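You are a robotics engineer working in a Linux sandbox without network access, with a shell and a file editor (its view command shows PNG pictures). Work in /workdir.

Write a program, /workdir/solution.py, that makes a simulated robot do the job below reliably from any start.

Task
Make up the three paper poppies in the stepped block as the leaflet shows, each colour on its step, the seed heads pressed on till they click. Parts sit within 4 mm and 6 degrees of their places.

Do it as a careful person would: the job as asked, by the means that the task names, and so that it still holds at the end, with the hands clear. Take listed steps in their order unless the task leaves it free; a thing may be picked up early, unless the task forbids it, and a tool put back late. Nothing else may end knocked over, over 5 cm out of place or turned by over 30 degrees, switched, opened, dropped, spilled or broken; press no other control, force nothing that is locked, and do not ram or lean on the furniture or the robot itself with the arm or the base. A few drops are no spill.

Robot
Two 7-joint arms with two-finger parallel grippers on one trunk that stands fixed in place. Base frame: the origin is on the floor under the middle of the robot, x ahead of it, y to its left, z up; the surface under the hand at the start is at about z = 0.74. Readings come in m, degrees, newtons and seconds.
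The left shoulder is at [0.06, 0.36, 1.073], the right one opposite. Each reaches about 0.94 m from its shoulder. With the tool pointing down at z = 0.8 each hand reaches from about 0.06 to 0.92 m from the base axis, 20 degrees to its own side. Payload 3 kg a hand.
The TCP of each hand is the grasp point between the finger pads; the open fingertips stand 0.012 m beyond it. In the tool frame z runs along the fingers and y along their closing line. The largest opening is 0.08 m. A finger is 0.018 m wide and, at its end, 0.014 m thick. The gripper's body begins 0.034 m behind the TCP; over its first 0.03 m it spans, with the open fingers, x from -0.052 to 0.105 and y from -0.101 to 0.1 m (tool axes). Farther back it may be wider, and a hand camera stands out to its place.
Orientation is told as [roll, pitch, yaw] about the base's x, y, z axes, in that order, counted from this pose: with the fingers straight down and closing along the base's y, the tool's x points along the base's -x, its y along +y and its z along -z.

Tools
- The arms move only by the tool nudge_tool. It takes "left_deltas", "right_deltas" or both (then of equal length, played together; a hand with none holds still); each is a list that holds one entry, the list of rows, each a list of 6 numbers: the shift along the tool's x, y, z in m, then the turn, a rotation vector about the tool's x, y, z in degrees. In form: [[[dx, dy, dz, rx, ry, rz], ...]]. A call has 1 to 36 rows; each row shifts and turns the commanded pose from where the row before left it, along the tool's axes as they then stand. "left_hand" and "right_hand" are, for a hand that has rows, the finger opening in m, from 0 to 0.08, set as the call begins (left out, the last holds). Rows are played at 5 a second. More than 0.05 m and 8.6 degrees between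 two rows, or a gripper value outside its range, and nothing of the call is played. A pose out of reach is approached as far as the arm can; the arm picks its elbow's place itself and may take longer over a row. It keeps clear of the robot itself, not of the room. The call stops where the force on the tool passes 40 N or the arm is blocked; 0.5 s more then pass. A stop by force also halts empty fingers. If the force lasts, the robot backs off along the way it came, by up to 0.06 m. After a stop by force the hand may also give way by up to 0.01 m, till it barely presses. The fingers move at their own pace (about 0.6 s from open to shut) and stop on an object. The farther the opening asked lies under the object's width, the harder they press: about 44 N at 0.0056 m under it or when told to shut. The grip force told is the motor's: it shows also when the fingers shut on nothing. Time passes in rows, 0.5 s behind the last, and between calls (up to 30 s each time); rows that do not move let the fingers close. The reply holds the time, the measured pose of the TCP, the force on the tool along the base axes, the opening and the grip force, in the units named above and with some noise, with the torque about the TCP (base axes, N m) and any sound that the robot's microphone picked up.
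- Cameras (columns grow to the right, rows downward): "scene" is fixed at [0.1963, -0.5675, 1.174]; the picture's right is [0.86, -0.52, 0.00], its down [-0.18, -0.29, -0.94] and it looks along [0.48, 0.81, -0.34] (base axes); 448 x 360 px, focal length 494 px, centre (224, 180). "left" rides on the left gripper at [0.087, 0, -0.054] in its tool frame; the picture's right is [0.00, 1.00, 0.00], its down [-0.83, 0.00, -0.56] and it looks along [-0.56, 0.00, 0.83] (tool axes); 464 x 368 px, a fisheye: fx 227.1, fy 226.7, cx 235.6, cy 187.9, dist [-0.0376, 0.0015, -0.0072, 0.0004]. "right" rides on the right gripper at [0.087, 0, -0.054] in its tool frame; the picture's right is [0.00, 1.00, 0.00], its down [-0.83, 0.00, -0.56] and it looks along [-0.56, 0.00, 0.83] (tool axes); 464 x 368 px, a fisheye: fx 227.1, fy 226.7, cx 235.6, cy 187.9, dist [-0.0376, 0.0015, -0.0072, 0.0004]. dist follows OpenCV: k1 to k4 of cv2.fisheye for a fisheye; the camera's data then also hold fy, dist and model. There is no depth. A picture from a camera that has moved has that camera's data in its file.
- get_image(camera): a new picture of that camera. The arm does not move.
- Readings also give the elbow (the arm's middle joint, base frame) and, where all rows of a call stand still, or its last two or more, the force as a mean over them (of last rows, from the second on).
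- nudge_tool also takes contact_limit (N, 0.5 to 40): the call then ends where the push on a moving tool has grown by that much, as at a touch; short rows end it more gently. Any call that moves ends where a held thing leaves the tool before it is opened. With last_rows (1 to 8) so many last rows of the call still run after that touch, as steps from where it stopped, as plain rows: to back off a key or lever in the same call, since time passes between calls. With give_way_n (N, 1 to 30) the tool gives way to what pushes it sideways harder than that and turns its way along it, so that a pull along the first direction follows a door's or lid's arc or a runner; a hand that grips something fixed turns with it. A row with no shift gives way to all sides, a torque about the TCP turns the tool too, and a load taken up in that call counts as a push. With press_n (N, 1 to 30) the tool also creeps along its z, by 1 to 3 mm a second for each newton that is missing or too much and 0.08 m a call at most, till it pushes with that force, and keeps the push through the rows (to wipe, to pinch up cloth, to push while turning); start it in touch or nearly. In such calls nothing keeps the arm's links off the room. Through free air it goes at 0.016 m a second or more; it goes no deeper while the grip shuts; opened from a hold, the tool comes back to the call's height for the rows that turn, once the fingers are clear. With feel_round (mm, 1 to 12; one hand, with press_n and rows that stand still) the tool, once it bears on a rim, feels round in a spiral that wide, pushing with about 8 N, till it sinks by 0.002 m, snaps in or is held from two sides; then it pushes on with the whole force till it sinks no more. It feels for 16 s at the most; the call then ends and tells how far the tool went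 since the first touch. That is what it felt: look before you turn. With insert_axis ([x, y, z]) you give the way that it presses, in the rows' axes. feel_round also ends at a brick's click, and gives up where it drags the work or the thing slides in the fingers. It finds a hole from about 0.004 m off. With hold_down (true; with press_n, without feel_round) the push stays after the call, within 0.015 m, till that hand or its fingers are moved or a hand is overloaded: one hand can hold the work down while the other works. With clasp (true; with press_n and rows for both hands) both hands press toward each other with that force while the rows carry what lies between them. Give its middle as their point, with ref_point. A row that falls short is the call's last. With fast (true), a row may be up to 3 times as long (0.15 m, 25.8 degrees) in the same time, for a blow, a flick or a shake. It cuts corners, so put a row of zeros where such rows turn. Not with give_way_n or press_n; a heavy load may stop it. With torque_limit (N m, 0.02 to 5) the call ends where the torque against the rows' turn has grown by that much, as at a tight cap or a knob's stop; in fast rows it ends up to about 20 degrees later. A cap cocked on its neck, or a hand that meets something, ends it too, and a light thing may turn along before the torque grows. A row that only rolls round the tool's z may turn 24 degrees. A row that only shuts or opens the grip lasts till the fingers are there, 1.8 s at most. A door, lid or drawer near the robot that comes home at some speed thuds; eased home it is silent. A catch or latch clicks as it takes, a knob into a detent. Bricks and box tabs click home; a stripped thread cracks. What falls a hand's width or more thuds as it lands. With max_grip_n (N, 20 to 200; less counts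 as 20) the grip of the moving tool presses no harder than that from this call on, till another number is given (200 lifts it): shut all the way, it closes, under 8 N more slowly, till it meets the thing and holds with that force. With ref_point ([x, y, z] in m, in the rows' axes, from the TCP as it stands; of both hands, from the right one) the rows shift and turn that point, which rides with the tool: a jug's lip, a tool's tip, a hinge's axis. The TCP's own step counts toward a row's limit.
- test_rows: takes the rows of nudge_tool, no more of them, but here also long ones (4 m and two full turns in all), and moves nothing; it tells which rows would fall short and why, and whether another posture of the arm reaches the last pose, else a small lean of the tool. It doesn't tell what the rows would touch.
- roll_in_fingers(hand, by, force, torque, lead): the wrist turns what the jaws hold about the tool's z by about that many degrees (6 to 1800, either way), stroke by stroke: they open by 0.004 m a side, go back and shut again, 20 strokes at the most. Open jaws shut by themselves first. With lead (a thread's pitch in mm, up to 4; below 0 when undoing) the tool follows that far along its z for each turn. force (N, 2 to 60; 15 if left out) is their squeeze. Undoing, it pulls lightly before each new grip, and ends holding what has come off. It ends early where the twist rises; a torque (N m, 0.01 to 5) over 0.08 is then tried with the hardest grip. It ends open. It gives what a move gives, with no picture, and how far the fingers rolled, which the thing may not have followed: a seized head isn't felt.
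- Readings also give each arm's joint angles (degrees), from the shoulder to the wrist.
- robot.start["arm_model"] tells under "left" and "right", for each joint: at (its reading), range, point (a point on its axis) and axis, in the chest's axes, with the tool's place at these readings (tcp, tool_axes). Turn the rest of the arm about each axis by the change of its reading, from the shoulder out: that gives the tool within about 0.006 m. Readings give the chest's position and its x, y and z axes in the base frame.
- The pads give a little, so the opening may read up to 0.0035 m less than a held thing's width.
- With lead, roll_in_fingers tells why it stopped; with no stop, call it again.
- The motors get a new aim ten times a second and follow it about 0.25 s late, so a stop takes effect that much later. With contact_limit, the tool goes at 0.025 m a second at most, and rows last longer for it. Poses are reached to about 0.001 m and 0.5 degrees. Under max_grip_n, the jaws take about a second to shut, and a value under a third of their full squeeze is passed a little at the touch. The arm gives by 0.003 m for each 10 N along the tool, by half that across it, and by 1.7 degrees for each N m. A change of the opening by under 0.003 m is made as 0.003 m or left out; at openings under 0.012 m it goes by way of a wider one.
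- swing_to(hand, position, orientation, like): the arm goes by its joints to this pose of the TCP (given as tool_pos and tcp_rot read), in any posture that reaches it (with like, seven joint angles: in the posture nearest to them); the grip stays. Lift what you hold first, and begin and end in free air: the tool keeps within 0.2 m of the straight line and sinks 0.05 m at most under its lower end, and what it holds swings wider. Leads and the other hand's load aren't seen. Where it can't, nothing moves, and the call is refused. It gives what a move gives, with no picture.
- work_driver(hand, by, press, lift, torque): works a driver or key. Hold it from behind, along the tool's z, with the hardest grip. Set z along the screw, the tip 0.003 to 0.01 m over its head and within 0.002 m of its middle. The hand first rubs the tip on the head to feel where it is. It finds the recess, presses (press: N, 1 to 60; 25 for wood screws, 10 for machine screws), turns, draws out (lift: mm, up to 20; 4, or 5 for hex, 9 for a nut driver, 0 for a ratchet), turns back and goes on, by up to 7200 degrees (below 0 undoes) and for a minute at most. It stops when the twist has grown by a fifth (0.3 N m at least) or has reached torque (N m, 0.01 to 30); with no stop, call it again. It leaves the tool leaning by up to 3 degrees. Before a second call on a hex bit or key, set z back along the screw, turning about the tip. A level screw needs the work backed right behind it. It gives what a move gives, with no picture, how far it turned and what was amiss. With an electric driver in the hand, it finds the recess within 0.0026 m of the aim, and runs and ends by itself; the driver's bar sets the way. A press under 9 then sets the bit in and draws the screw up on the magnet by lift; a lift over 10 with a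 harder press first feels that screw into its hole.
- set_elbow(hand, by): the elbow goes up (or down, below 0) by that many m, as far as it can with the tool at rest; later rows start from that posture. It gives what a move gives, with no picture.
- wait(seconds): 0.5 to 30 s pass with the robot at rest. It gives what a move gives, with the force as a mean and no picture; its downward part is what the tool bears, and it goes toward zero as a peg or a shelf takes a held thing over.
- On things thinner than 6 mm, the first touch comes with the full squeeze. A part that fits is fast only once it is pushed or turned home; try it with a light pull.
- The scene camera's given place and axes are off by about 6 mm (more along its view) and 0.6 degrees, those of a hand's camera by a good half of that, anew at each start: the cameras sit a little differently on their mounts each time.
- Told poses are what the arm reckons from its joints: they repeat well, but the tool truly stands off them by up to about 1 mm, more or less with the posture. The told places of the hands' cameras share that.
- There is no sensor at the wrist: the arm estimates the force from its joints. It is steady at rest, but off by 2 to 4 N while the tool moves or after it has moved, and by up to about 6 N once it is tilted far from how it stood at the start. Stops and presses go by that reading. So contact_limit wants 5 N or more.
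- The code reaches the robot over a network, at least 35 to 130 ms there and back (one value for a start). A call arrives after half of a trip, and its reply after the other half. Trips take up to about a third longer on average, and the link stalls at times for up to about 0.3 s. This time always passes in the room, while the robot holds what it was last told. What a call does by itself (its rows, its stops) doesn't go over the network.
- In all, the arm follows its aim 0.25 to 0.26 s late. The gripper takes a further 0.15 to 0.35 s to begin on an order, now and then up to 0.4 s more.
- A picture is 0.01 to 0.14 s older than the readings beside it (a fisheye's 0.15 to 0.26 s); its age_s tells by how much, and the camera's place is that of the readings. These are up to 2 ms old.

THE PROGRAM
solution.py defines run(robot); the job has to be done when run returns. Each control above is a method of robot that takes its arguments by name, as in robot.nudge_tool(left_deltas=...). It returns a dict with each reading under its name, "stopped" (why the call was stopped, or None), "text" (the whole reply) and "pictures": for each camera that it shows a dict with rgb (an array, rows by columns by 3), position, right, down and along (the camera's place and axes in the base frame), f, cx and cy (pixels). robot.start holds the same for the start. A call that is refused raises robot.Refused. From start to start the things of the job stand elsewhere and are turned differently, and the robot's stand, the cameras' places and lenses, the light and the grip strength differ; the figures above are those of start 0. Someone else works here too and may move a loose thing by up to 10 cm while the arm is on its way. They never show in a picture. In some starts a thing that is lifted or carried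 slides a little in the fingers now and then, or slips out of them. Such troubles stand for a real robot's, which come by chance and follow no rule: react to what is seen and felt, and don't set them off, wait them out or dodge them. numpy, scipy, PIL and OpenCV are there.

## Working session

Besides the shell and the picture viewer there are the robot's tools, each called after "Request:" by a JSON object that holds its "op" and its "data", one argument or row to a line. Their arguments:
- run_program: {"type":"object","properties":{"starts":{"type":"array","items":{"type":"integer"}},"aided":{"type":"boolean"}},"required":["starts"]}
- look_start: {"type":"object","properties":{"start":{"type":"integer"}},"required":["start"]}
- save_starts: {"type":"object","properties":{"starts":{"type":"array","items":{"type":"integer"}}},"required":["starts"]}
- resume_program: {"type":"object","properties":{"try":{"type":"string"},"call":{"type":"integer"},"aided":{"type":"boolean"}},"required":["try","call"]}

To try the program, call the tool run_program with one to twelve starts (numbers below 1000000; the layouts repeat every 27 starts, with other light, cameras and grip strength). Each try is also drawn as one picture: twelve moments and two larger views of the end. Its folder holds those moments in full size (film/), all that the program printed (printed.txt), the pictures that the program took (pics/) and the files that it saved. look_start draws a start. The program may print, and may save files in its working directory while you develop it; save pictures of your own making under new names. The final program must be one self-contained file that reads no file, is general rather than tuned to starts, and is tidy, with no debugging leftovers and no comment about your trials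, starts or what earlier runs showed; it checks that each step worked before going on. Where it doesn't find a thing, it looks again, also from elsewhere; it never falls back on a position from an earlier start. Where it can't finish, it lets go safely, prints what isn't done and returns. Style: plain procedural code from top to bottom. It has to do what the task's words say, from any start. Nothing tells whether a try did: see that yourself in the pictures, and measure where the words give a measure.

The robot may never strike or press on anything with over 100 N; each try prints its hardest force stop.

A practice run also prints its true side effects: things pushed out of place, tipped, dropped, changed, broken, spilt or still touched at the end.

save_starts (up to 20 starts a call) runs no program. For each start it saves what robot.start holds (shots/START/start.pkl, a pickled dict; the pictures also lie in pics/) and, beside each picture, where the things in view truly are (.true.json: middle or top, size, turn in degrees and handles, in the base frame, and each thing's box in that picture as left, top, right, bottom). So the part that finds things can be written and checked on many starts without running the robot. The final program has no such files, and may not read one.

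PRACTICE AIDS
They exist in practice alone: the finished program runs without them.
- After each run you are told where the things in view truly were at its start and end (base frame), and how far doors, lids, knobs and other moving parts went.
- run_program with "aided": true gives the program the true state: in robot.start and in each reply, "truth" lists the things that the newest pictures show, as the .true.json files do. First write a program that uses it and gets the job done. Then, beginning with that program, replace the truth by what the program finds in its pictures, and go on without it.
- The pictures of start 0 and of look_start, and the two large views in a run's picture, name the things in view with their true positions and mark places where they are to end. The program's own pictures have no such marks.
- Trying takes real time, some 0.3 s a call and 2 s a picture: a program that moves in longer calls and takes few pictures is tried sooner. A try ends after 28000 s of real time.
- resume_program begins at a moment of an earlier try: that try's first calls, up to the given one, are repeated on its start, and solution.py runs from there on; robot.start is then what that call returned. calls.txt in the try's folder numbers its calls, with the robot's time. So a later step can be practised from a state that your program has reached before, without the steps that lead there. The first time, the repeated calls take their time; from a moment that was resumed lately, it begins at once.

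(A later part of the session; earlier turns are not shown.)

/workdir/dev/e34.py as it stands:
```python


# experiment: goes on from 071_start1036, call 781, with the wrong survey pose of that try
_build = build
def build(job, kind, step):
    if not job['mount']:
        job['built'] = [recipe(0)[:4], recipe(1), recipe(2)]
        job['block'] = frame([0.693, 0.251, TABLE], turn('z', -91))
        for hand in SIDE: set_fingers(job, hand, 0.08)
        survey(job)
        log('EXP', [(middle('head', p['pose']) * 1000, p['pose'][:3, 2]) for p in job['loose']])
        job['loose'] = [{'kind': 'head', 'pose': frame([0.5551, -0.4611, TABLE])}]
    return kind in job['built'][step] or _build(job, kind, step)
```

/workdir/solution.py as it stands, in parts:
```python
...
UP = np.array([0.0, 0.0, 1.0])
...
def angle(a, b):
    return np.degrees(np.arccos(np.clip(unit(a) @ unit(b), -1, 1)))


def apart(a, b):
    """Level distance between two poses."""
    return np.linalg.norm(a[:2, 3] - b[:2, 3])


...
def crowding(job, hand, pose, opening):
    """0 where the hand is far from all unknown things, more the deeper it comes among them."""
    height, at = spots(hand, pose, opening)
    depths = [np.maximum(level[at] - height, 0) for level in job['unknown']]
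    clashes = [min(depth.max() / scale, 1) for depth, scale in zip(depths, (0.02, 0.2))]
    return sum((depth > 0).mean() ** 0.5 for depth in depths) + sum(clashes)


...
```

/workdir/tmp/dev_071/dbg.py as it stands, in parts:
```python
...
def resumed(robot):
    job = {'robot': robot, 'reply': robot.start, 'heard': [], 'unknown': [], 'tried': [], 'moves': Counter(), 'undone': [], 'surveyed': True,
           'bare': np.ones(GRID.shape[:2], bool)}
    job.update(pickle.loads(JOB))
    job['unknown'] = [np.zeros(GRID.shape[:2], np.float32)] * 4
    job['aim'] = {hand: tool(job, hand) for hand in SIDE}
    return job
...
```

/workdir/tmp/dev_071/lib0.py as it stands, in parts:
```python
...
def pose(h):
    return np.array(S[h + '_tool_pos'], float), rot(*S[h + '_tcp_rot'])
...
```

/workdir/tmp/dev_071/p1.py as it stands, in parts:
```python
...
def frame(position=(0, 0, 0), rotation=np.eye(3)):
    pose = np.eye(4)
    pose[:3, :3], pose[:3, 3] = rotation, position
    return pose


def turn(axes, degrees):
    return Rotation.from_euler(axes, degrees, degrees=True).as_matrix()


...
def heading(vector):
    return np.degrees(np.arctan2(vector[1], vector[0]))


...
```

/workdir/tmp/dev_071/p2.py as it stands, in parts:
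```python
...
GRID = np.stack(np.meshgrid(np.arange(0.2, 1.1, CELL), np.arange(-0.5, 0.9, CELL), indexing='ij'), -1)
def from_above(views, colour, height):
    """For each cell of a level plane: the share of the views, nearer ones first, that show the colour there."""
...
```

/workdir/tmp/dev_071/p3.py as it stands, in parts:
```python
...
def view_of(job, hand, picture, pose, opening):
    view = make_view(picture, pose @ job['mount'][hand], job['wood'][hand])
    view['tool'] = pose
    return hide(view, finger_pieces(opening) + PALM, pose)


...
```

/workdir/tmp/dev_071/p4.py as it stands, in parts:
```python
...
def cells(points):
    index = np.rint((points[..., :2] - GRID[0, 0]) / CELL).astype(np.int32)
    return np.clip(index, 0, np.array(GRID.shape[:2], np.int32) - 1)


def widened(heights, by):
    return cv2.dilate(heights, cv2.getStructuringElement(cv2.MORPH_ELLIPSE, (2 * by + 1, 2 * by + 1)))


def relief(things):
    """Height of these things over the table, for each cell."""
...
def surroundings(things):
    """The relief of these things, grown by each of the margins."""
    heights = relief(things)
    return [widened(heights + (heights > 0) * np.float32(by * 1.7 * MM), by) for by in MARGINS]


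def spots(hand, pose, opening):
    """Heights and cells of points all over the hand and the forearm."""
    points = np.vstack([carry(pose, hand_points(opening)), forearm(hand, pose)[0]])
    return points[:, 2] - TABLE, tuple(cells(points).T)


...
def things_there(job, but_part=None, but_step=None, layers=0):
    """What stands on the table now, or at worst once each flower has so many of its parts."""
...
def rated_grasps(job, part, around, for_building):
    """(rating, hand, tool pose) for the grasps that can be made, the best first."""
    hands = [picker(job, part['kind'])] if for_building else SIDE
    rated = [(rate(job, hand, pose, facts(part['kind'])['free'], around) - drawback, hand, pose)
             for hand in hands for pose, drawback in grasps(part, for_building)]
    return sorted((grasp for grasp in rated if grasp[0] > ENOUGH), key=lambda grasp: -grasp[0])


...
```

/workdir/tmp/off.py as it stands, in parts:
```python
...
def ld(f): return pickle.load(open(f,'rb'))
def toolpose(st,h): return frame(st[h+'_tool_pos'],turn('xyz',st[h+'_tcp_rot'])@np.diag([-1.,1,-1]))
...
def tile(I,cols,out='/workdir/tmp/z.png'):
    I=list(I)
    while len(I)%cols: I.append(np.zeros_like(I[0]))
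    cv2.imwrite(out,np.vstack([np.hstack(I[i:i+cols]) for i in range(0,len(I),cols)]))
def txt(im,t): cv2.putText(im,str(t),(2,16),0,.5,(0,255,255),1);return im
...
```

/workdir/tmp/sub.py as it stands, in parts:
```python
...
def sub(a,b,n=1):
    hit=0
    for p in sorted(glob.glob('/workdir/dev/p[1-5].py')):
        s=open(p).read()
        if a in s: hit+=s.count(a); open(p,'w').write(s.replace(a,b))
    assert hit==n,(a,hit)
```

```bash
cd /workdir; for f in $(grep -l "TROUBLE something is in the way" runs/0[456]*/log.txt); do echo "== $f"; grep "^TAKE\|^TROUBLE\|^DOWN\|^PUT\|feel short" $f | grep -B2 -A3 "TROUBLE something is in the way" | cut -c1-150 | head -12; done 2>/dev/null | head -120
```

```text
== runs/057_start157/log.txt
TAKE head at [ 902.  -101.5  749. ] build=False [(-5.5, 'r', -176, 27), (-7.2, 'r', 4, 27), (-9.0, 'r', -175, 31)]
  feel short [ 0.4 -0.3  9.6]
TROUBLE something is in the way at the head match 0.18681318681318682
TAKE head at [ 902.8 -101.7  748.7] build=False [(-8.3, 'r', -176, 27), (-9.2, 'r', -175, 31), (-10.7, 'r', -195, 31)]
  feel short [-0.  -0.8 12.4]
TROUBLE something is in the way at the head match 0.14285714285714285
TAKE collar at [377.   90.4 740. ] build=True [(4.0, 'l', -71, 0), (3.0, 'l', -86, 0), (2.0, 'l', -101, 0)]
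  feel short [ 1.  -0.5 -0.1]
PUT collar 2 call 199
--
TAKE head at [ 902.  -100.   748.9] build=False [(-5.8, 'r', -174, 27), (-7.5, 'r', -173, 31), (-8.8, 'r', -194, 27)]
  feel short [ 0.8 -0.2  3. ]
== runs/059_start172/log.txt
TAKE head at [ 590.2 -329.5  771. ] build=False (array([0., 0., 1.]),) [(1.1, 'r', -255, 30), (0.5, 'r', -255, 26), (0.0, 'r', -180, 45)]
  feel short [ 0.6  0.4 25.6]
TROUBLE something is in the way at the head match 0.38181818181818183
TAKE head at [617.7  48.2 748.9] build=False (array([0., 0., 1.]),) [(3.9, 'r', 17, 0), (3.8, 'l', -163, 0), (3.8, 'l', 17, 0)]
  feel short [ 0.2  0.3 -0.3]
DOWN head
== runs/063_start177/log.txt
TAKE small yellow at [879.  -23.  739.5] build=False (array([0., 0., 1.]),) [(-7.9, 'r', -165, 38), (-8.8, 'r', -165, 34), (-8.8, 'r', -150, 38)]
  feel short [ 3.6  4.8 28.6]
TROUBLE something is in the way at the small yellow match 0.9887640449438202
TAKE small yellow at [879.3 -24.  739.6] build=False (array([0., 0., 1.]),) [(-9.4, 'r', -165, 38), (-10.3, 'r', -165, 34), (-10.3, 'r', -165, 45)]
TAKE stem at [812.4 181.  745.8] build=True () [(3.3, 'l', -120, 0), (3.2, 'l', -135, 12), (3.1, 'l', 45, 12)]
  feel short [ 0.6 -0.3  0.3]
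--
TAKE small yellow at [879.3 -24.  739.6] build=False (array([0., 0., 1.]),) [(-9.4, 'r', -165, 38), (-10.3, 'r', -165, 34), (-10.3, 'r', -165, 45)]
  feel short [ 0.1 -0.2 26.9]
TROUBLE something is in the way at the small yellow match 0.9130434782608695
TAKE small yellow at [878.9 -23.5 739.5] build=False (array([0., 0., 1.]),) [(-11.8, 'r', -165, 38)]
TAKE stem at [814.5 233.  746. ] build=True () [(3.9, 'l', -15, 0), (3.9, 'l', 0, 0), (3.8, 'l', 15, 0)]
== runs/066_start200/log.txt
TAKE collar at [361.5 547.2 753.4] build=False (array([0., 0., 1.]),) [(3.5, 'l', 48, 17), (3.4, 'l', 48, 22), (1.1, 'l', -132, 22)]
  feel short [ 0.5 -0.6  8.8]
TROUBLE something is in the way at the collar match 0.19902912621359223
TAKE collar at [346.8 531.1 753.7] build=False (array([0., 0., 1.]),) [(1.7, 'l', -133, 17), (1.5, 'l', -133, 22), (1.4, 'l', 47, 22)]
TAKE collar at [355.4 410.7 753.6] build=False (array([0., 0., 1.]),) [(1.9, 'l', -121, 17), (1.8, 'l', -121, 22), (1.3, 'l', 59, 22)]
TROUBLE the collar is not where it was match 0.17766497461928935
== runs/066_start201/log.txt
TAKE collar at [360.1 404.8 753.5] build=False (array([0., 0., 1.]),) [(3.5, 'l', 29, 17), (3.4, 'l', 29, 22), (3.4, 'r', 29, 17)]
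  feel short [-2.2 -5.1 25.1]
TROUBLE something is in the way at the collar match 0.20418848167539266
TAKE collar at [340.8 396.4 753.6] build=False (array([0., 0., 1.]),) [(1.6, 'l', -162, 17), (1.4, 'l', -162, 22), (1.4, 'l', 18, 22)]
TAKE collar at [336.1 616.4 739.8] build=True () [(4.0, 'l', -26, 0), (4.0, 'l', -41, 0), (4.0, 'l', -56, 0)]
  feel short [ 0.4 -0.1  0.3]
== runs/066_start202/log.txt
TAKE collar at [357.9 293.8 753.7] build=False (array([0., 0., 1.]),) [(3.6, 'l', -15, 17), (3.4, 'l', -15, 22), (3.0, 'r', -15, 17)]
  feel short [-0.3  0.5  8.5]
TROUBLE something is in the way at the collar match 0.21212121212121213
TAKE collar at [532.5 165.1 740.2] build=True () [(3.0, 'l', -28, 0), (3.0, 'l', -13, 0), (2.9, 'l', 2, 0)]
  feel short [ 0.6 -0.   0.2]
TAKE collar at [542.5 246.9 740. ] build=True () [(4.0, 'l', -12, 0), (4.0, 'l', 3, 0), (3.6, 'l', -177, 0)]
--
TAKE collar at [362.1 293.2 753.6] build=False (array([0., 0., 1.]),) [(2.1, 'l', -12, 17), (1.9, 'l', -12, 22), (1.6, 'r', -12, 17)]
  feel short [0.9 0.7 8.7]
TROUBLE something is in the way at the collar match 0.19289340101522842
TAKE collar at [432.9 306.3 740. ] build=False () [(0.7, 'l', 34, 45)]
  feel short [ 0.3 -0.1  1.3]
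== runs/066_start203/log.txt
TAKE collar at [360.2 702.6 753.7] build=False (array([0., 0., 1.]),) [(3.6, 'l', -40, 17), (3.4, 'l', -40, 22), (0.8, 'l', -220, 22)]
  feel short [-0.1  0.   8.6]
TROUBLE something is in the way at the collar match 0.19402985074626866
TAKE collar at [361.1 702.9 753.7] build=False (array([0., 0., 1.]),) [(2.1, 'l', -39, 17), (1.9, 'l', -39, 22), (0.8, 'l', -219, 22)]
  feel short [ 0.1 -0.2  8.6]
TROUBLE something is in the way at the collar match 0.22439024390243903
TAKE collar at [377.9 345.4 753.6] build=False (array([0., 0., 1.]),) [(3.5, 'r', 64, 17), (3.4, 'r', 64, 22), (3.2, 'l', 64, 17)]
TROUBLE the collar is not where it was match 0.1348314606741573
TAKE collar at [378.4 345.4 753.6] build=False (array([0., 0., 1.]),) [(2.0, 'r', 65, 17), (1.9, 'r', 65, 22), (1.7, 'l', 65, 17)]
--
TAKE collar at [359.5 702.3 753.7] build=False (array([0., 0., 1.]),) [(0.5, 'l', -47, 17), (0.4, 'l', -47, 22), (-0.6, 'l', -227, 22)]
  feel short [0.7 0.1 8.8]
== runs/067_start200/log.txt
TAKE collar at [463.2 265.9 753.8] build=False (array([0., 0., 1.]),) [(3.0, 'r', -214, 17), (2.4, 'r', -214, 22), (0.4, 'l', -34, 22)]
  feel short [ 0.9 -0.2 16.2]
TROUBLE something is in the way at the collar match 0.49099099099099097
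TAKE collar at [463.2 266.1 753.9] build=False (array([0., 0., 1.]),) [(1.5, 'r', -214, 17), (0.9, 'r', -214, 22), (0.4, 'l', -34, 22)]
  feel short [-0.3 -0.2  0.1]
TROUBLE the collar is not where it was match 0.3416666666666667
```

```bash
cd /workdir/tmp; cat > t.py <<'E'
from sub import sub
sub("""    return (room - 4 * crowding(job, hand, pose, opening) - 1.5 * failures - angle(pose[:3, 2], -UP) / 40
            - (twist / 150) ** 4 - 0.004 / slack)
""","""    blocked = any(apart(pose, other) < 0.03 and abs(pose[:3, 1] @ other[:3, 1]) > 0.85 for other in job['blocked'])
    return (room - 4 * crowding(job, hand, pose, opening) - 1.5 * failures - 3 * blocked
            - angle(pose[:3, 2], -UP) / 40 - (twist / 150) ** 4 - 0.004 / slack)
""")
sub('''less where it is tight or awkward."""''','''less where it is tight, awkward or has failed."""''')
sub("""    if short > (0.003 if for_building else 0.005):
""","""    if short > (0.003 if for_building else 0.005):
        job['blocked'].append(grasp)
""")
sub("""'unknown': [], 'tried': [], 'held': None, 'moves': Counter(),
           'built'""","""'unknown': [], 'tried': [], 'blocked': [], 'held': None,
           'moves': Counter(), 'built'""")
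E
python3 t.py; cd ..; sed -i "s/'tried': \[\], 'moves'/'tried': [], 'blocked': [], 'moves'/" dev/dbg.py; cat dev/p[1-5].py dev/e34.py dev/dbg.py > solution.py; python3 -m py_compile solution.py; rm -rf __pycache__
```

```text
(no output)
```

Request:
{"op": "resume_program", "data": {
  "try": "071_start1036",
  "call": 781,
  "aided": true
}}

```text
start 1036: the program ran to its end; ended at 1893 s after 304 calls; force stops 0; side effects: none; picture: runs/074_start1036/film.png
truly, at the start (base frame, m): stepped block middle [0.693, 0.251, 0.767], turned -91.0 degrees; poppy stem middle [0.775, 0.138, 0.814], turned -89.0 degrees; leaf collar middle [0.541, 0.487, 0.751], turned -63.0 degrees; large orange petal cup middle [0.453, 0.06, 0.754], turned 98.0 degrees; small orange petal cup middle [0.589, 0.261, 0.753], turned 177.0 degrees; poppy stem middle [0.776, 0.086, 0.814], turned -89.0 degrees; leaf collar middle [0.503, 0.317, 0.751], turned 91.0 degrees; large yellow petal cup middle [0.398, 0.558, 0.754], turned 105.0 degrees; small yellow petal cup middle [0.789, 0.247, 0.753], turned -48.0 degrees; poppy stem middle [0.776, 0.034, 0.814], turned -89.0 degrees; leaf collar middle [0.555, 0.054, 0.751], turned -102.0 degrees; large pink petal cup middle [0.769, 0.542, 0.754], turned -108.0 degrees; small pink petal cup middle [0.81, 0.408, 0.753], turned 78.0 degrees; seed head middle [0.848, 0.094, 0.749], turned -117.0 degrees; seed head middle [0.614, 0.064, 0.749], turned 109.0 degrees; seed head middle [0.643, 0.472, 0.749], turned 75.0 degrees
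truly, at the end (base frame, m): stepped block middle [0.693, 0.251, 0.767], turned -91.0 degrees; poppy stem middle [0.691, 0.157, 0.814], turned -76.0 degrees; leaf collar middle [0.692, 0.251, 0.819], turned -142.0 degrees; large orange petal cup middle [0.695, 0.346, 0.896], turned 125.0 degrees; small orange petal cup middle [0.695, 0.345, 0.903], turned -146.0 degrees; poppy stem middle [0.693, 0.251, 0.826], turned -75.0 degrees; leaf collar middle [0.69, 0.158, 0.807], turned 112.0 degrees; large yellow petal cup middle [0.693, 0.252, 0.884], turned 53.0 degrees; small yellow petal cup middle [0.693, 0.251, 0.891], turned -146.0 degrees; poppy stem middle [0.695, 0.345, 0.838], turned -61.0 degrees; leaf collar middle [0.695, 0.346, 0.831], turned -56.0 degrees; large pink petal cup middle [0.69, 0.157, 0.872], turned -92.0 degrees; small pink petal cup middle [0.691, 0.157, 0.879], turned 34.0 degrees; seed head middle [0.693, 0.251, 0.902], turned -52.0 degrees; seed head middle [0.562, -0.476, 0.749], turned 139.0 degrees; seed head middle [0.69, 0.157, 0.89], turned -52.0 degrees
head: something is in the way at the head
head: something is in the way at the head
head: something is in the way at the head
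head: something is in the way at the head
head: something is in the way at the head
head: the head is not where it was
Not done: the head of the orange flower is not on, nor what comes after it
cpu 32 pics 97 calls 161
```

```bash
cd /workdir; grep "^TAKE\|^TROUBLE\|  close\|feel short\|feel_to" runs/074_start1036/log.txt | grep -v " n=[278] " | cut -c1-150; cd tmp; cat > t8.py <<'E'
exec(open('off.py').read())
d='/workdir/runs/074_start1036/'
L=open(d+'log.txt').read().split('\n'); N=[int(L[i-1].split()[1]) for i,l in enumerate(L) if l.startswith('  close')]
I=[txt(ld(d+'p%03d.pkl'%n)['pic']['rgb'][:,:,::-1].copy(),n) for n in N[:6]]
tile(I,3)
E
python3 t8.py
```

```text
TAKE head at [ 555.1 -461.1  740. ] build=False (array([0., 0., 1.]),) [(1.6, 'r', -180, 22), (1.5, 'r', -180, 26), (1.4, 'r', -180, 30)]
  close head v1 m0.52 moved [ -3.4 -27.6   9. ] est-true [-0.6 -0.7 -0. ] tilt 90.0/90 yaw 51/139.0
TAKE head at [ 551.7 -488.7  749. ] build=True () [(0.5, 'r', 51, 0)]
  close head v1 m0.83 moved [-0.2 -0.1  0.1] est-true [-0.7 -0.8  0.1] tilt 90.0/90 yaw 51/139.0
    t=1428 r n=10 feel_to [ 554.8 -485.   776.4] [-0.2, 0.0, 51.1] F [-1.1, 1.5, 1.1] op 0.0439 stopped in row 5 (right hand): the force on the tool c
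  feel short [ 0.6  0.3 22.4]
TROUBLE something is in the way at the head match 0.25
TAKE head at [ 554.3 -460.6  740. ] build=False (array([0., 0., 1.]),) [(0.2, 'r', -180, 22), (0.2, 'r', -195, 22), (0.2, 'r', -195, 26)]
  close head v1 m0.61 moved [ -2.2 -27.9   9.1] est-true [-0.1 -0.5  0. ] tilt 90.0/90 yaw 51/139.0
TAKE head at [ 552.1 -488.5  749. ] build=True () [(-9.0, 'r', 51, 0)]
  close head v1 m0.86 moved [-0.3  0.8  0.2] est-true [-0.  -0.   0.2] tilt 90.0/90 yaw 49/139.0
    t=1526 r n=10 feel_to [ 555.2 -484.   776.3] [-0.1, -0.1, 49.1] F [1.0, 1.6, 1.5] op 0.0439 stopped in row 5 (right hand): the force on the tool c
  feel short [ 0.1  0.3 22.2]
TROUBLE something is in the way at the head match 0.23376623376623376
TAKE head at [ 555.7 -462.3  740. ] build=False (array([0., 0., 1.]),) [(-1.3, 'r', -180, 22), (-1.4, 'r', -180, 26), (-1.5, 'r', -180, 30)]
  close head v1 m0.61 moved [ -3.9 -25.8   9. ] est-true [-0.4 -0.1  0. ] tilt 90.0/90 yaw 51/139.0
    t=1604 r n=10 feel_to [ 554.7 -476.9  777.2] [0.3, 21.9, -174.4] F [-0.7, 2.3, 0.9] op 0.0439 stopped in row 6 (right hand): the force on the tool
  feel short [-0.6 -0.4 20.4]
TROUBLE something is in the way at the head match 0.3709677419354839
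TAKE head at [ 546.2 -486.3  749. ] build=True () [(-9.8, 'r', 34, 0)]
  close head v1 m0.94 moved [ 4.7 -2.   0.1] est-true [-1.1 -0.4  0.2] tilt 90.0/90 yaw 50/139.0
    t=1682 r n=10 feel_to [ 554.5 -485.   776.8] [-0.1, -0.1, 50.0] F [1.6, 2.0, 1.9] op 0.044 stopped in row 5 (right hand): the force on the tool ch
  feel short [-0.  -0.4 22.9]
TROUBLE something is in the way at the head match 0.17567567567567569
TAKE head at [ 553.4 -459.1  739.9] build=True () []
TAKE head at [ 553.4 -459.1  739.9] build=False (array([0., 0., 1.]),) [(-4.0, 'r', -210, 45), (-4.6, 'r', 90, 22), (-4.6, 'r', -225, 22)]
  close head v1 m1.00 moved [ -1.2 -28.9   9.1] est-true [ 0.2 -0.2  0. ] tilt 90.0/90 yaw 50/139.0
TAKE head at [ 552.2 -488.   749. ] build=True () []
TAKE head at [ 552.2 -488.   749. ] build=False (array([0., 0., 1.]),) [(-1.5, 'r', -250, 8), (-1.7, 'r', -70, 8), (-2.5, 'r', 5, 26)]
  close head v1 m0.71 moved [-0.5  0.3 -0. ] est-true [ 0.  -0.2 -0. ] tilt 90.0/90 yaw 48/139.0
    t=1767 r n=10 feel_to [ 561.9 -476.9  777.7] [-8.3, 0.2, 108.3] F [-0.1, 1.1, 2.4] op 0.0439 stopped in row 6 (right hand): the force on the tool 
    t=1769 r n=6 feel_to [ 561.6 -476.6  777.9] [-8.3, 0.2, 108.4] F [1.2, 0.4, 0.5] op 0.0439 stopped in row 2 (right hand): the force on the tool ch
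  feel short [ 0.3 -0.2 19. ]
TROUBLE something is in the way at the head match 0.0684931506849315
TAKE head at [ 589.2 -327.7  771. ] build=True () []
TAKE head at [ 589.2 -327.7  771. ] build=False (array([0., 0., 1.]),) [(3.3, 'r', -225, 22), (3.3, 'r', -240, 22), (3.2, 'r', -225, 26)]
TROUBLE the head is not where it was match 0.04838709677419355
```

View /workdir/tmp/z.png

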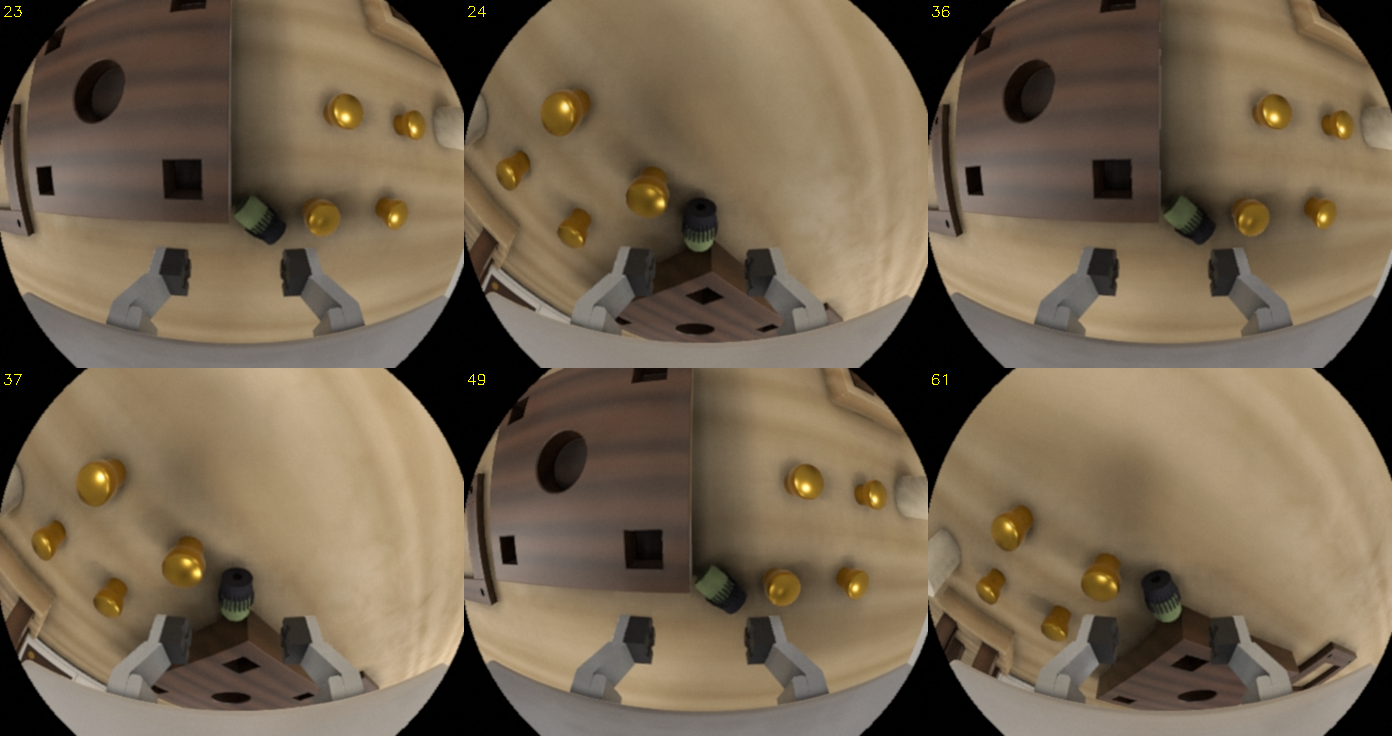

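```bash
cd /workdir/tmp; cat > t9.py <<'E'
exec(open('off.py').read())
d='/workdir/runs/074_start1036/'
I=[]
for n in (24,49,61):
    p=ld(d+'p%03d.pkl'%n); h=p['hand']; job=p['job']; T=toolpose(p['state'],h)
    v=view_of(job,h,p['pic'],T,p['state'][h+'_opening'])
    part={'kind':'head','pose':frame([.562,-.476,.749],turn('yz',[90,49]))@frame([0,0,-.0155])}; job['loose']=[part]
    job.update(tried=[],blocked=[],unknown=[np.zeros(GRID.shape[:2],np.float32)]*4)
    near=np.linalg.norm(GRID-part['pose'][:2,3],axis=-1)<.07
    hidden=near&(from_above([v],'open',0)>.5)&(from_above([v],'table',0)<.5)&(widened(relief(things_there(job)),2)==0)
    low=.025*hidden
    ok=[]
    for r,hh,g in rated_grasps(job,part,surroundings(things_there(job,part)),False):
        ht,at=spots(hh,g,.044)
        if (ht>low[at]).all(): ok.append((round(float(r),1),hh[0],round(heading(g[:3,1])-90),round(angle(g[:3,2],-UP))))
    print(n,len(ok),ok[:12])
    c=cells(np.array([.562,-.476])); im=np.dstack([hidden*255,(relief([part])>0)*255,(from_above([v],'open',0)<.5)*90]).astype(np.uint8)
    im=cv2.copyMakeBorder(im,30,30,30,30,0)[c[0]:c[0]+60,c[1]:c[1]+60][::-1,::-1]
    I.append(cv2.resize(im,None,fx=6,fy=6,interpolation=0))
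tile(I,3)
E
python3 t9.py
```

```text
24 0 []
49 110 [(4.0, 'r', 49, 0), (3.7, 'r', 49, 12), (3.7, 'r', 49, 12), (3.6, 'r', 64, 0), (3.6, 'r', 49, 17), (3.6, 'r', 49, 17), (3.4, 'r', 49, 22), (3.4, 'r', 49, 22), (3.3, 'r', 49, 26), (3.3, 'r', 64, 12), (3.3, 'r', 64, 12), (3.2, 'r', 49, 30)]
61 0 []
```

View /workdir/tmp/z.png

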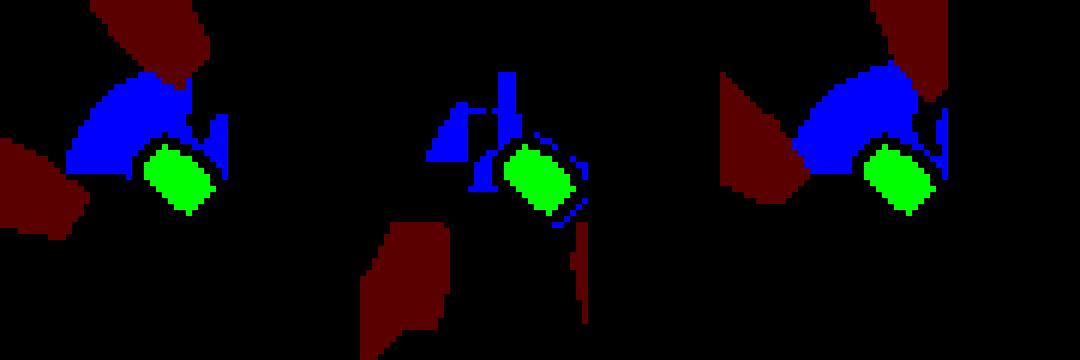

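```bash
cd /workdir/tmp; cat > t.py <<'E'
from sub import sub
sub("""    blocked = any(apart(pose, other) < 0.03 and abs(pose[:3, 1] @ other[:3, 1]) > 0.85 for other in job['blocked'])
    return (room - 4 * crowding(job, hand, pose, opening) - 1.5 * failures - 3 * blocked
            - angle(pose[:3, 2], -UP) / 40 - (twist / 150) ** 4 - 0.004 / slack)
""","""    return (room - 4 * crowding(job, hand, pose, opening) - 1.5 * failures - angle(pose[:3, 2], -UP) / 40
            - (twist / 150) ** 4 - 0.004 / slack)
""")
sub("""    if not room:
        return -np.inf
""","""    blocked = any(apart(pose, other) < 0.02 and abs(pose[:3, 1] @ other[:3, 1]) > 0.95 for other in job['blocked'])
    if blocked or not room:
        return -np.inf
""")
E
python3 t.py; cd ..; cat dev/p[1-5].py dev/e34.py dev/dbg.py > solution.py; python3 -m py_compile solution.py; rm -rf __pycache__
```

```text
(no output)
```

Request:
{"op": "resume_program", "data": {
  "try": "071_start1036",
  "call": 781,
  "aided": true
}}

```text
start 1036: the program ran to its end; ended at 1849 s after 290 calls; force stops 0; side effects: none; picture: runs/075_start1036/film.png
truly, at the start (base frame, m): stepped block middle [0.693, 0.251, 0.767], turned -91.0 degrees; poppy stem middle [0.775, 0.138, 0.814], turned -89.0 degrees; leaf collar middle [0.541, 0.487, 0.751], turned -63.0 degrees; large orange petal cup middle [0.453, 0.06, 0.754], turned 98.0 degrees; small orange petal cup middle [0.589, 0.261, 0.753], turned 177.0 degrees; poppy stem middle [0.776, 0.086, 0.814], turned -89.0 degrees; leaf collar middle [0.503, 0.317, 0.751], turned 91.0 degrees; large yellow petal cup middle [0.398, 0.558, 0.754], turned 105.0 degrees; small yellow petal cup middle [0.789, 0.247, 0.753],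 turned -48.0 degrees; poppy stem middle [0.776, 0.034, 0.814], turned -89.0 degrees; leaf collar middle [0.555, 0.054, 0.751], turned -102.0 degrees; large pink petal cup middle [0.769, 0.542, 0.754], turned -108.0 degrees; small pink petal cup middle [0.81, 0.408, 0.753], turned 78.0 degrees; seed head middle [0.848, 0.094, 0.749], turned -117.0 degrees; seed head middle [0.614, 0.064, 0.749], turned 109.0 degrees; seed head middle [0.643, 0.472, 0.749], turned 75.0 degrees
truly, at the end (base frame, m): stepped block middle [0.693, 0.251, 0.767], turned -91.0 degrees; poppy stem middle [0.691, 0.157, 0.814], turned -76.0 degrees; leaf collar middle [0.692, 0.251, 0.819], turned -142.0 degrees; large orange petal cup middle [0.695, 0.346, 0.896], turned 125.0 degrees; small orange petal cup middle [0.695, 0.345, 0.903], turned -146.0 degrees; poppy stem middle [0.693, 0.251, 0.826], turned -75.0 degrees; leaf collar middle [0.69, 0.158, 0.807], turned 112.0 degrees; large yellow petal cup middle [0.693, 0.252, 0.884], turned 53.0 degrees; small yellow petal cup middle [0.693, 0.251, 0.891], turned -146.0 degrees; poppy stem middle [0.695, 0.345, 0.838], turned -61.0 degrees; leaf collar middle [0.695, 0.346, 0.831], turned -56.0 degrees; large pink petal cup middle [0.69, 0.157, 0.872], turned -92.0 degrees; small pink petal cup middle [0.691, 0.157, 0.879], turned 34.0 degrees; seed head middle [0.693, 0.251, 0.902], turned -52.0 degrees; seed head middle [0.562, -0.476, 0.749], turned 139.0 degrees; seed head middle [0.69, 0.157, 0.89], turned -52.0 degrees
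head: something is in the way at the head
head: something is in the way at the head
head: something is in the way at the head
head: something is in the way at the head
head: something is in the way at the head
head: something is in the way at the head
Not done: the head of the orange flower is not on, nor what comes after it
cpu 33 pics 87 calls 155
```

```bash
cd /workdir; grep "^TAKE\|^TROUBLE\|  close\|feel short\|feel_to" runs/075_start1036/log.txt | grep -v " n=[2678] " | cut -c1-130
```

```text
TAKE head at [ 555.1 -461.1  740. ] build=False (array([0., 0., 1.]),) [(1.5, 'r', -180, 22), (1.5, 'r', -180, 26), (1.4, 'r', -18
  close head v1 m0.59 moved [ -3.4 -26.9   9. ] est-true [-0.4 -0.   0. ] tilt 90.0/90 yaw 50/139.0
TAKE head at [ 551.7 -488.   749. ] build=True () [(0.5, 'r', 50, 0)]
  close head v1 m0.93 moved [0.1 0.5 0.2] est-true [-0.   0.2  0.2] tilt 90.0/90 yaw 49/139.0
    t=1429 r n=10 feel_to [ 555.4 -483.9  776.3] [0.0, 0.0, 48.7] F [1.3, 1.2, 1.8] op 0.044 stopped in row 5 (right hand): the fo
  feel short [ 0.8 -0.1 22. ]
TROUBLE something is in the way at the head match 0.2077922077922078
TAKE head at [ 553.9 -459.8  740. ] build=False (array([0., 0., 1.]),) [(0.1, 'r', -180, 22), (0.1, 'r', -180, 26), (0.1, 'r', -18
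  close head v1 m0.56 moved [ -2.  -28.6   9. ] est-true [-0.4 -0.4  0. ] tilt 90.0/90 yaw 51/139.0
TAKE head at [ 551.9 -488.4  749. ] build=True () []
TAKE head at [ 551.9 -488.4  749. ] build=False (array([0., 0., 1.]),) [(0.5, 'r', 6, 22), (0.5, 'r', 6, 26), (0.3, 'r', 6, 17)]
  close head v1 m0.98 moved [-0.2  0.8  0.2] est-true [-0.4  0.2  0.2] tilt 90.0/90 yaw 50/139.0
    t=1520 r n=10 feel_to [ 560.  -476.5  779.9] [-0.4, -22.0, 5.3] F [0.6, 1.5, 1.6] op 0.0439 stopped in row 5 (right hand): the
  feel short [ 0.3 -0.9 23.1]
TROUBLE something is in the way at the head match 0.06451612903225806
TAKE head at [ 547.9 -486.6  749.2] build=False (array([0., 0., 1.]),) [(-0.9, 'r', -249, 8), (-2.1, 'r', -69, 8), (-2.9, 'r', -24
  close head v1 m0.71 moved [ 3.9 -1.  -0. ] est-true [ 0.2 -0.1  0.2] tilt 90.0/90 yaw 48/139.0
    t=1596 r n=10 feel_to [ 563.2 -475.7  787.6] [8.0, 0.2, 108.0] F [0.3, 1.0, 2.2] op 0.044 stopped in row 4 (right hand): the f
    t=1598 r n=9 feel_to [ 563.2 -475.6  787.7] [8.0, 0.2, 108.0] F [-0.4, 0.5, 1.5] op 0.0439 stopped in row 2 (right hand): the 
  feel short [ 0.3  0.3 28.8]
TROUBLE something is in the way at the head match 0.039473684210526314
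TAKE head at [ 553.6 -459.2  740. ] build=True () []
TAKE head at [ 553.6 -459.2  740. ] build=False (array([0., 0., 1.]),) [(-0.0, 'r', -210, 45), (-2.3, 'r', -195, 22), (-2.4, 'r', 
  close head v1 m1.00 moved [ -1.7 -28.5   9. ] est-true [ 0.1 -0.  -0. ] tilt 90.0/90 yaw 49/139.0
TAKE head at [ 551.9 -487.7  749. ] build=True () []
TAKE head at [ 551.9 -487.7  749. ] build=False (array([0., 0., 1.]),) [(-3.0, 'r', -15, 31), (-3.0, 'r', -15, 27), (-3.7, 'r', -5
  close head v1 m0.96 moved [ 0.1 -0.5  0.1] est-true [ 0.1 -0.5  0.1] tilt 90.0/90 yaw 49/139.0
    t=1684 r n=10 feel_to [ 560.2 -475.7  789.9] [-8.0, -29.9, -10.9] F [-0.6, 0.3, 1.8] op 0.0439 stopped in row 3 (right hand): 
    t=1686 r n=9 feel_to [ 559.6 -474.5  789.4] [-8.0, -29.9, -10.8] F [-0.3, 2.9, 0.8] op 0.0439 stopped in row 2 (right hand): t
  feel short [-0.2  0.8 28.1]
TROUBLE something is in the way at the head match 0.056179775280898875
TAKE head at [ 546.3 -487.   749.1] build=True () [(-4.8, 'r', 30, 0)]
  close head v1 m0.94 moved [ 5.  -0.7  0.1] est-true [-0.7  0.2  0.2] tilt 90.0/90 yaw 50/139.0
    t=1756 r n=10 feel_to [ 554.2 -484.1  776.6] [0.0, 0.1, 49.9] F [0.7, 0.2, 1.4] op 0.0439 stopped in row 5 (right hand): the f
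  feel short [ 0.1  0.1 22.3]
TROUBLE something is in the way at the head match 0.16
TAKE head at [ 554.3 -460.3  740. ] build=True () []
TAKE head at [ 554.3 -460.3  740. ] build=False (array([0., 0., 1.]),) [(-4.6, 'r', -90, 22), (-4.8, 'r', -90, 26), (-4.8, 'r', 75
  close head v1 m0.70 moved [ -3.2 -27.1   9. ] est-true [-0.4  0.   0. ] tilt 90.0/90 yaw 48/139.0
TAKE head at [ 551.2 -487.4  749. ] build=True () []
TAKE head at [ 551.2 -487.4  749. ] build=False (array([0., 0., 1.]),) [(-1.7, 'r', -57, 8), (-3.1, 'r', -237, 8), (-4.7, 'r', -42
  close head v1 m0.95 moved [0.1 0.4 0.1] est-true [-0.4  0.6  0.1] tilt 90.0/90 yaw 48/139.0
    t=1836 r n=10 feel_to [ 560.9 -475.9  779.5] [8.0, 0.2, -57.2] F [-0.6, 0.0, 0.4] op 0.0439 stopped in row 6 (right hand): the
  feel short [ 0.3  0.1 20.7]
TROUBLE something is in the way at the head match 0.18666666666666668
```

```bash
cd /workdir; cp tmp/dev_071/p4.py dev/p4.py; cp tmp/dev_071/dbg.py dev/dbg.py; cd tmp; cat > t.py <<'E'
from sub import sub
sub("""        job['blocked'].append(grasp)
""","")
sub("""'unknown': [], 'tried': [], 'blocked': [], 'held': None,
           'moves': Counter(), 'built'""","""'unknown': [], 'tried': [], 'held': None, 'moves': Counter(),
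           'built'""")
E
python3 t.py; cd ..; ./mk.sh final; diff tmp/final_v4.py solution.py; awk 'length>120' solution.py; mkdir -p tmp/dev_076; cp dev/*.py tmp/dev_076/; cp solution.py tmp/final_v5.py
```

```text
1465 solution.py
954c954
<     """The pose of a loose part from close views."""
---
>     """The pose of a loose part from close views. A far view may have misplaced it, so a good match nearby will do."""
956c956,957
<     guesses = [pose]
---
>     centre, direction = middle(kind, pose), heading(pose[:3, 2 if kind == 'head' else 0])
>     there, nearby = [pose], []
958,962c959,967
<         guesses += resting_guesses(kind, middle(kind, pose)[:2], heading(pose[:3, 2 if kind == 'head' else 0]))
<     found, match = max((fit_resting(kind, guess, views, 12) for guess in guesses), key=lambda tried: tried[1])
<     if match < FOUND or np.linalg.norm(middle(kind, found) - middle(kind, pose)) > 0.015:
<         raise Trouble(f'the {kind} is not where it was')
<     return found
---
>         there += resting_guesses(kind, centre[:2], direction)
>         for place in centre + lathe((15, 0))[::3]:
>             nearby += resting_guesses(kind, place[:2], direction)
>     for guesses, needs, within in ((there, FOUND, 0.015), (nearby, 0.5, 0.03)):
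>         fits = (fit_resting(kind, guess, views, 12) for guess in guesses)
>         found, match = max(fits, key=lambda tried: tried[1], default=(pose, 0))
>         if match >= needs and np.linalg.norm(middle(kind, found) - centre) <= within:
>             return found
>     raise Trouble(f'the {kind} is not where it was')
1011c1016
<     if max(angle(grasp[:3, k], planned[:3, k]) for k in (1, 2)) > 20:
---
>     if apart(grasp, planned) > 0.015 or max(angle(grasp[:3, k], planned[:3, k]) for k in (1, 2)) > 20:
```

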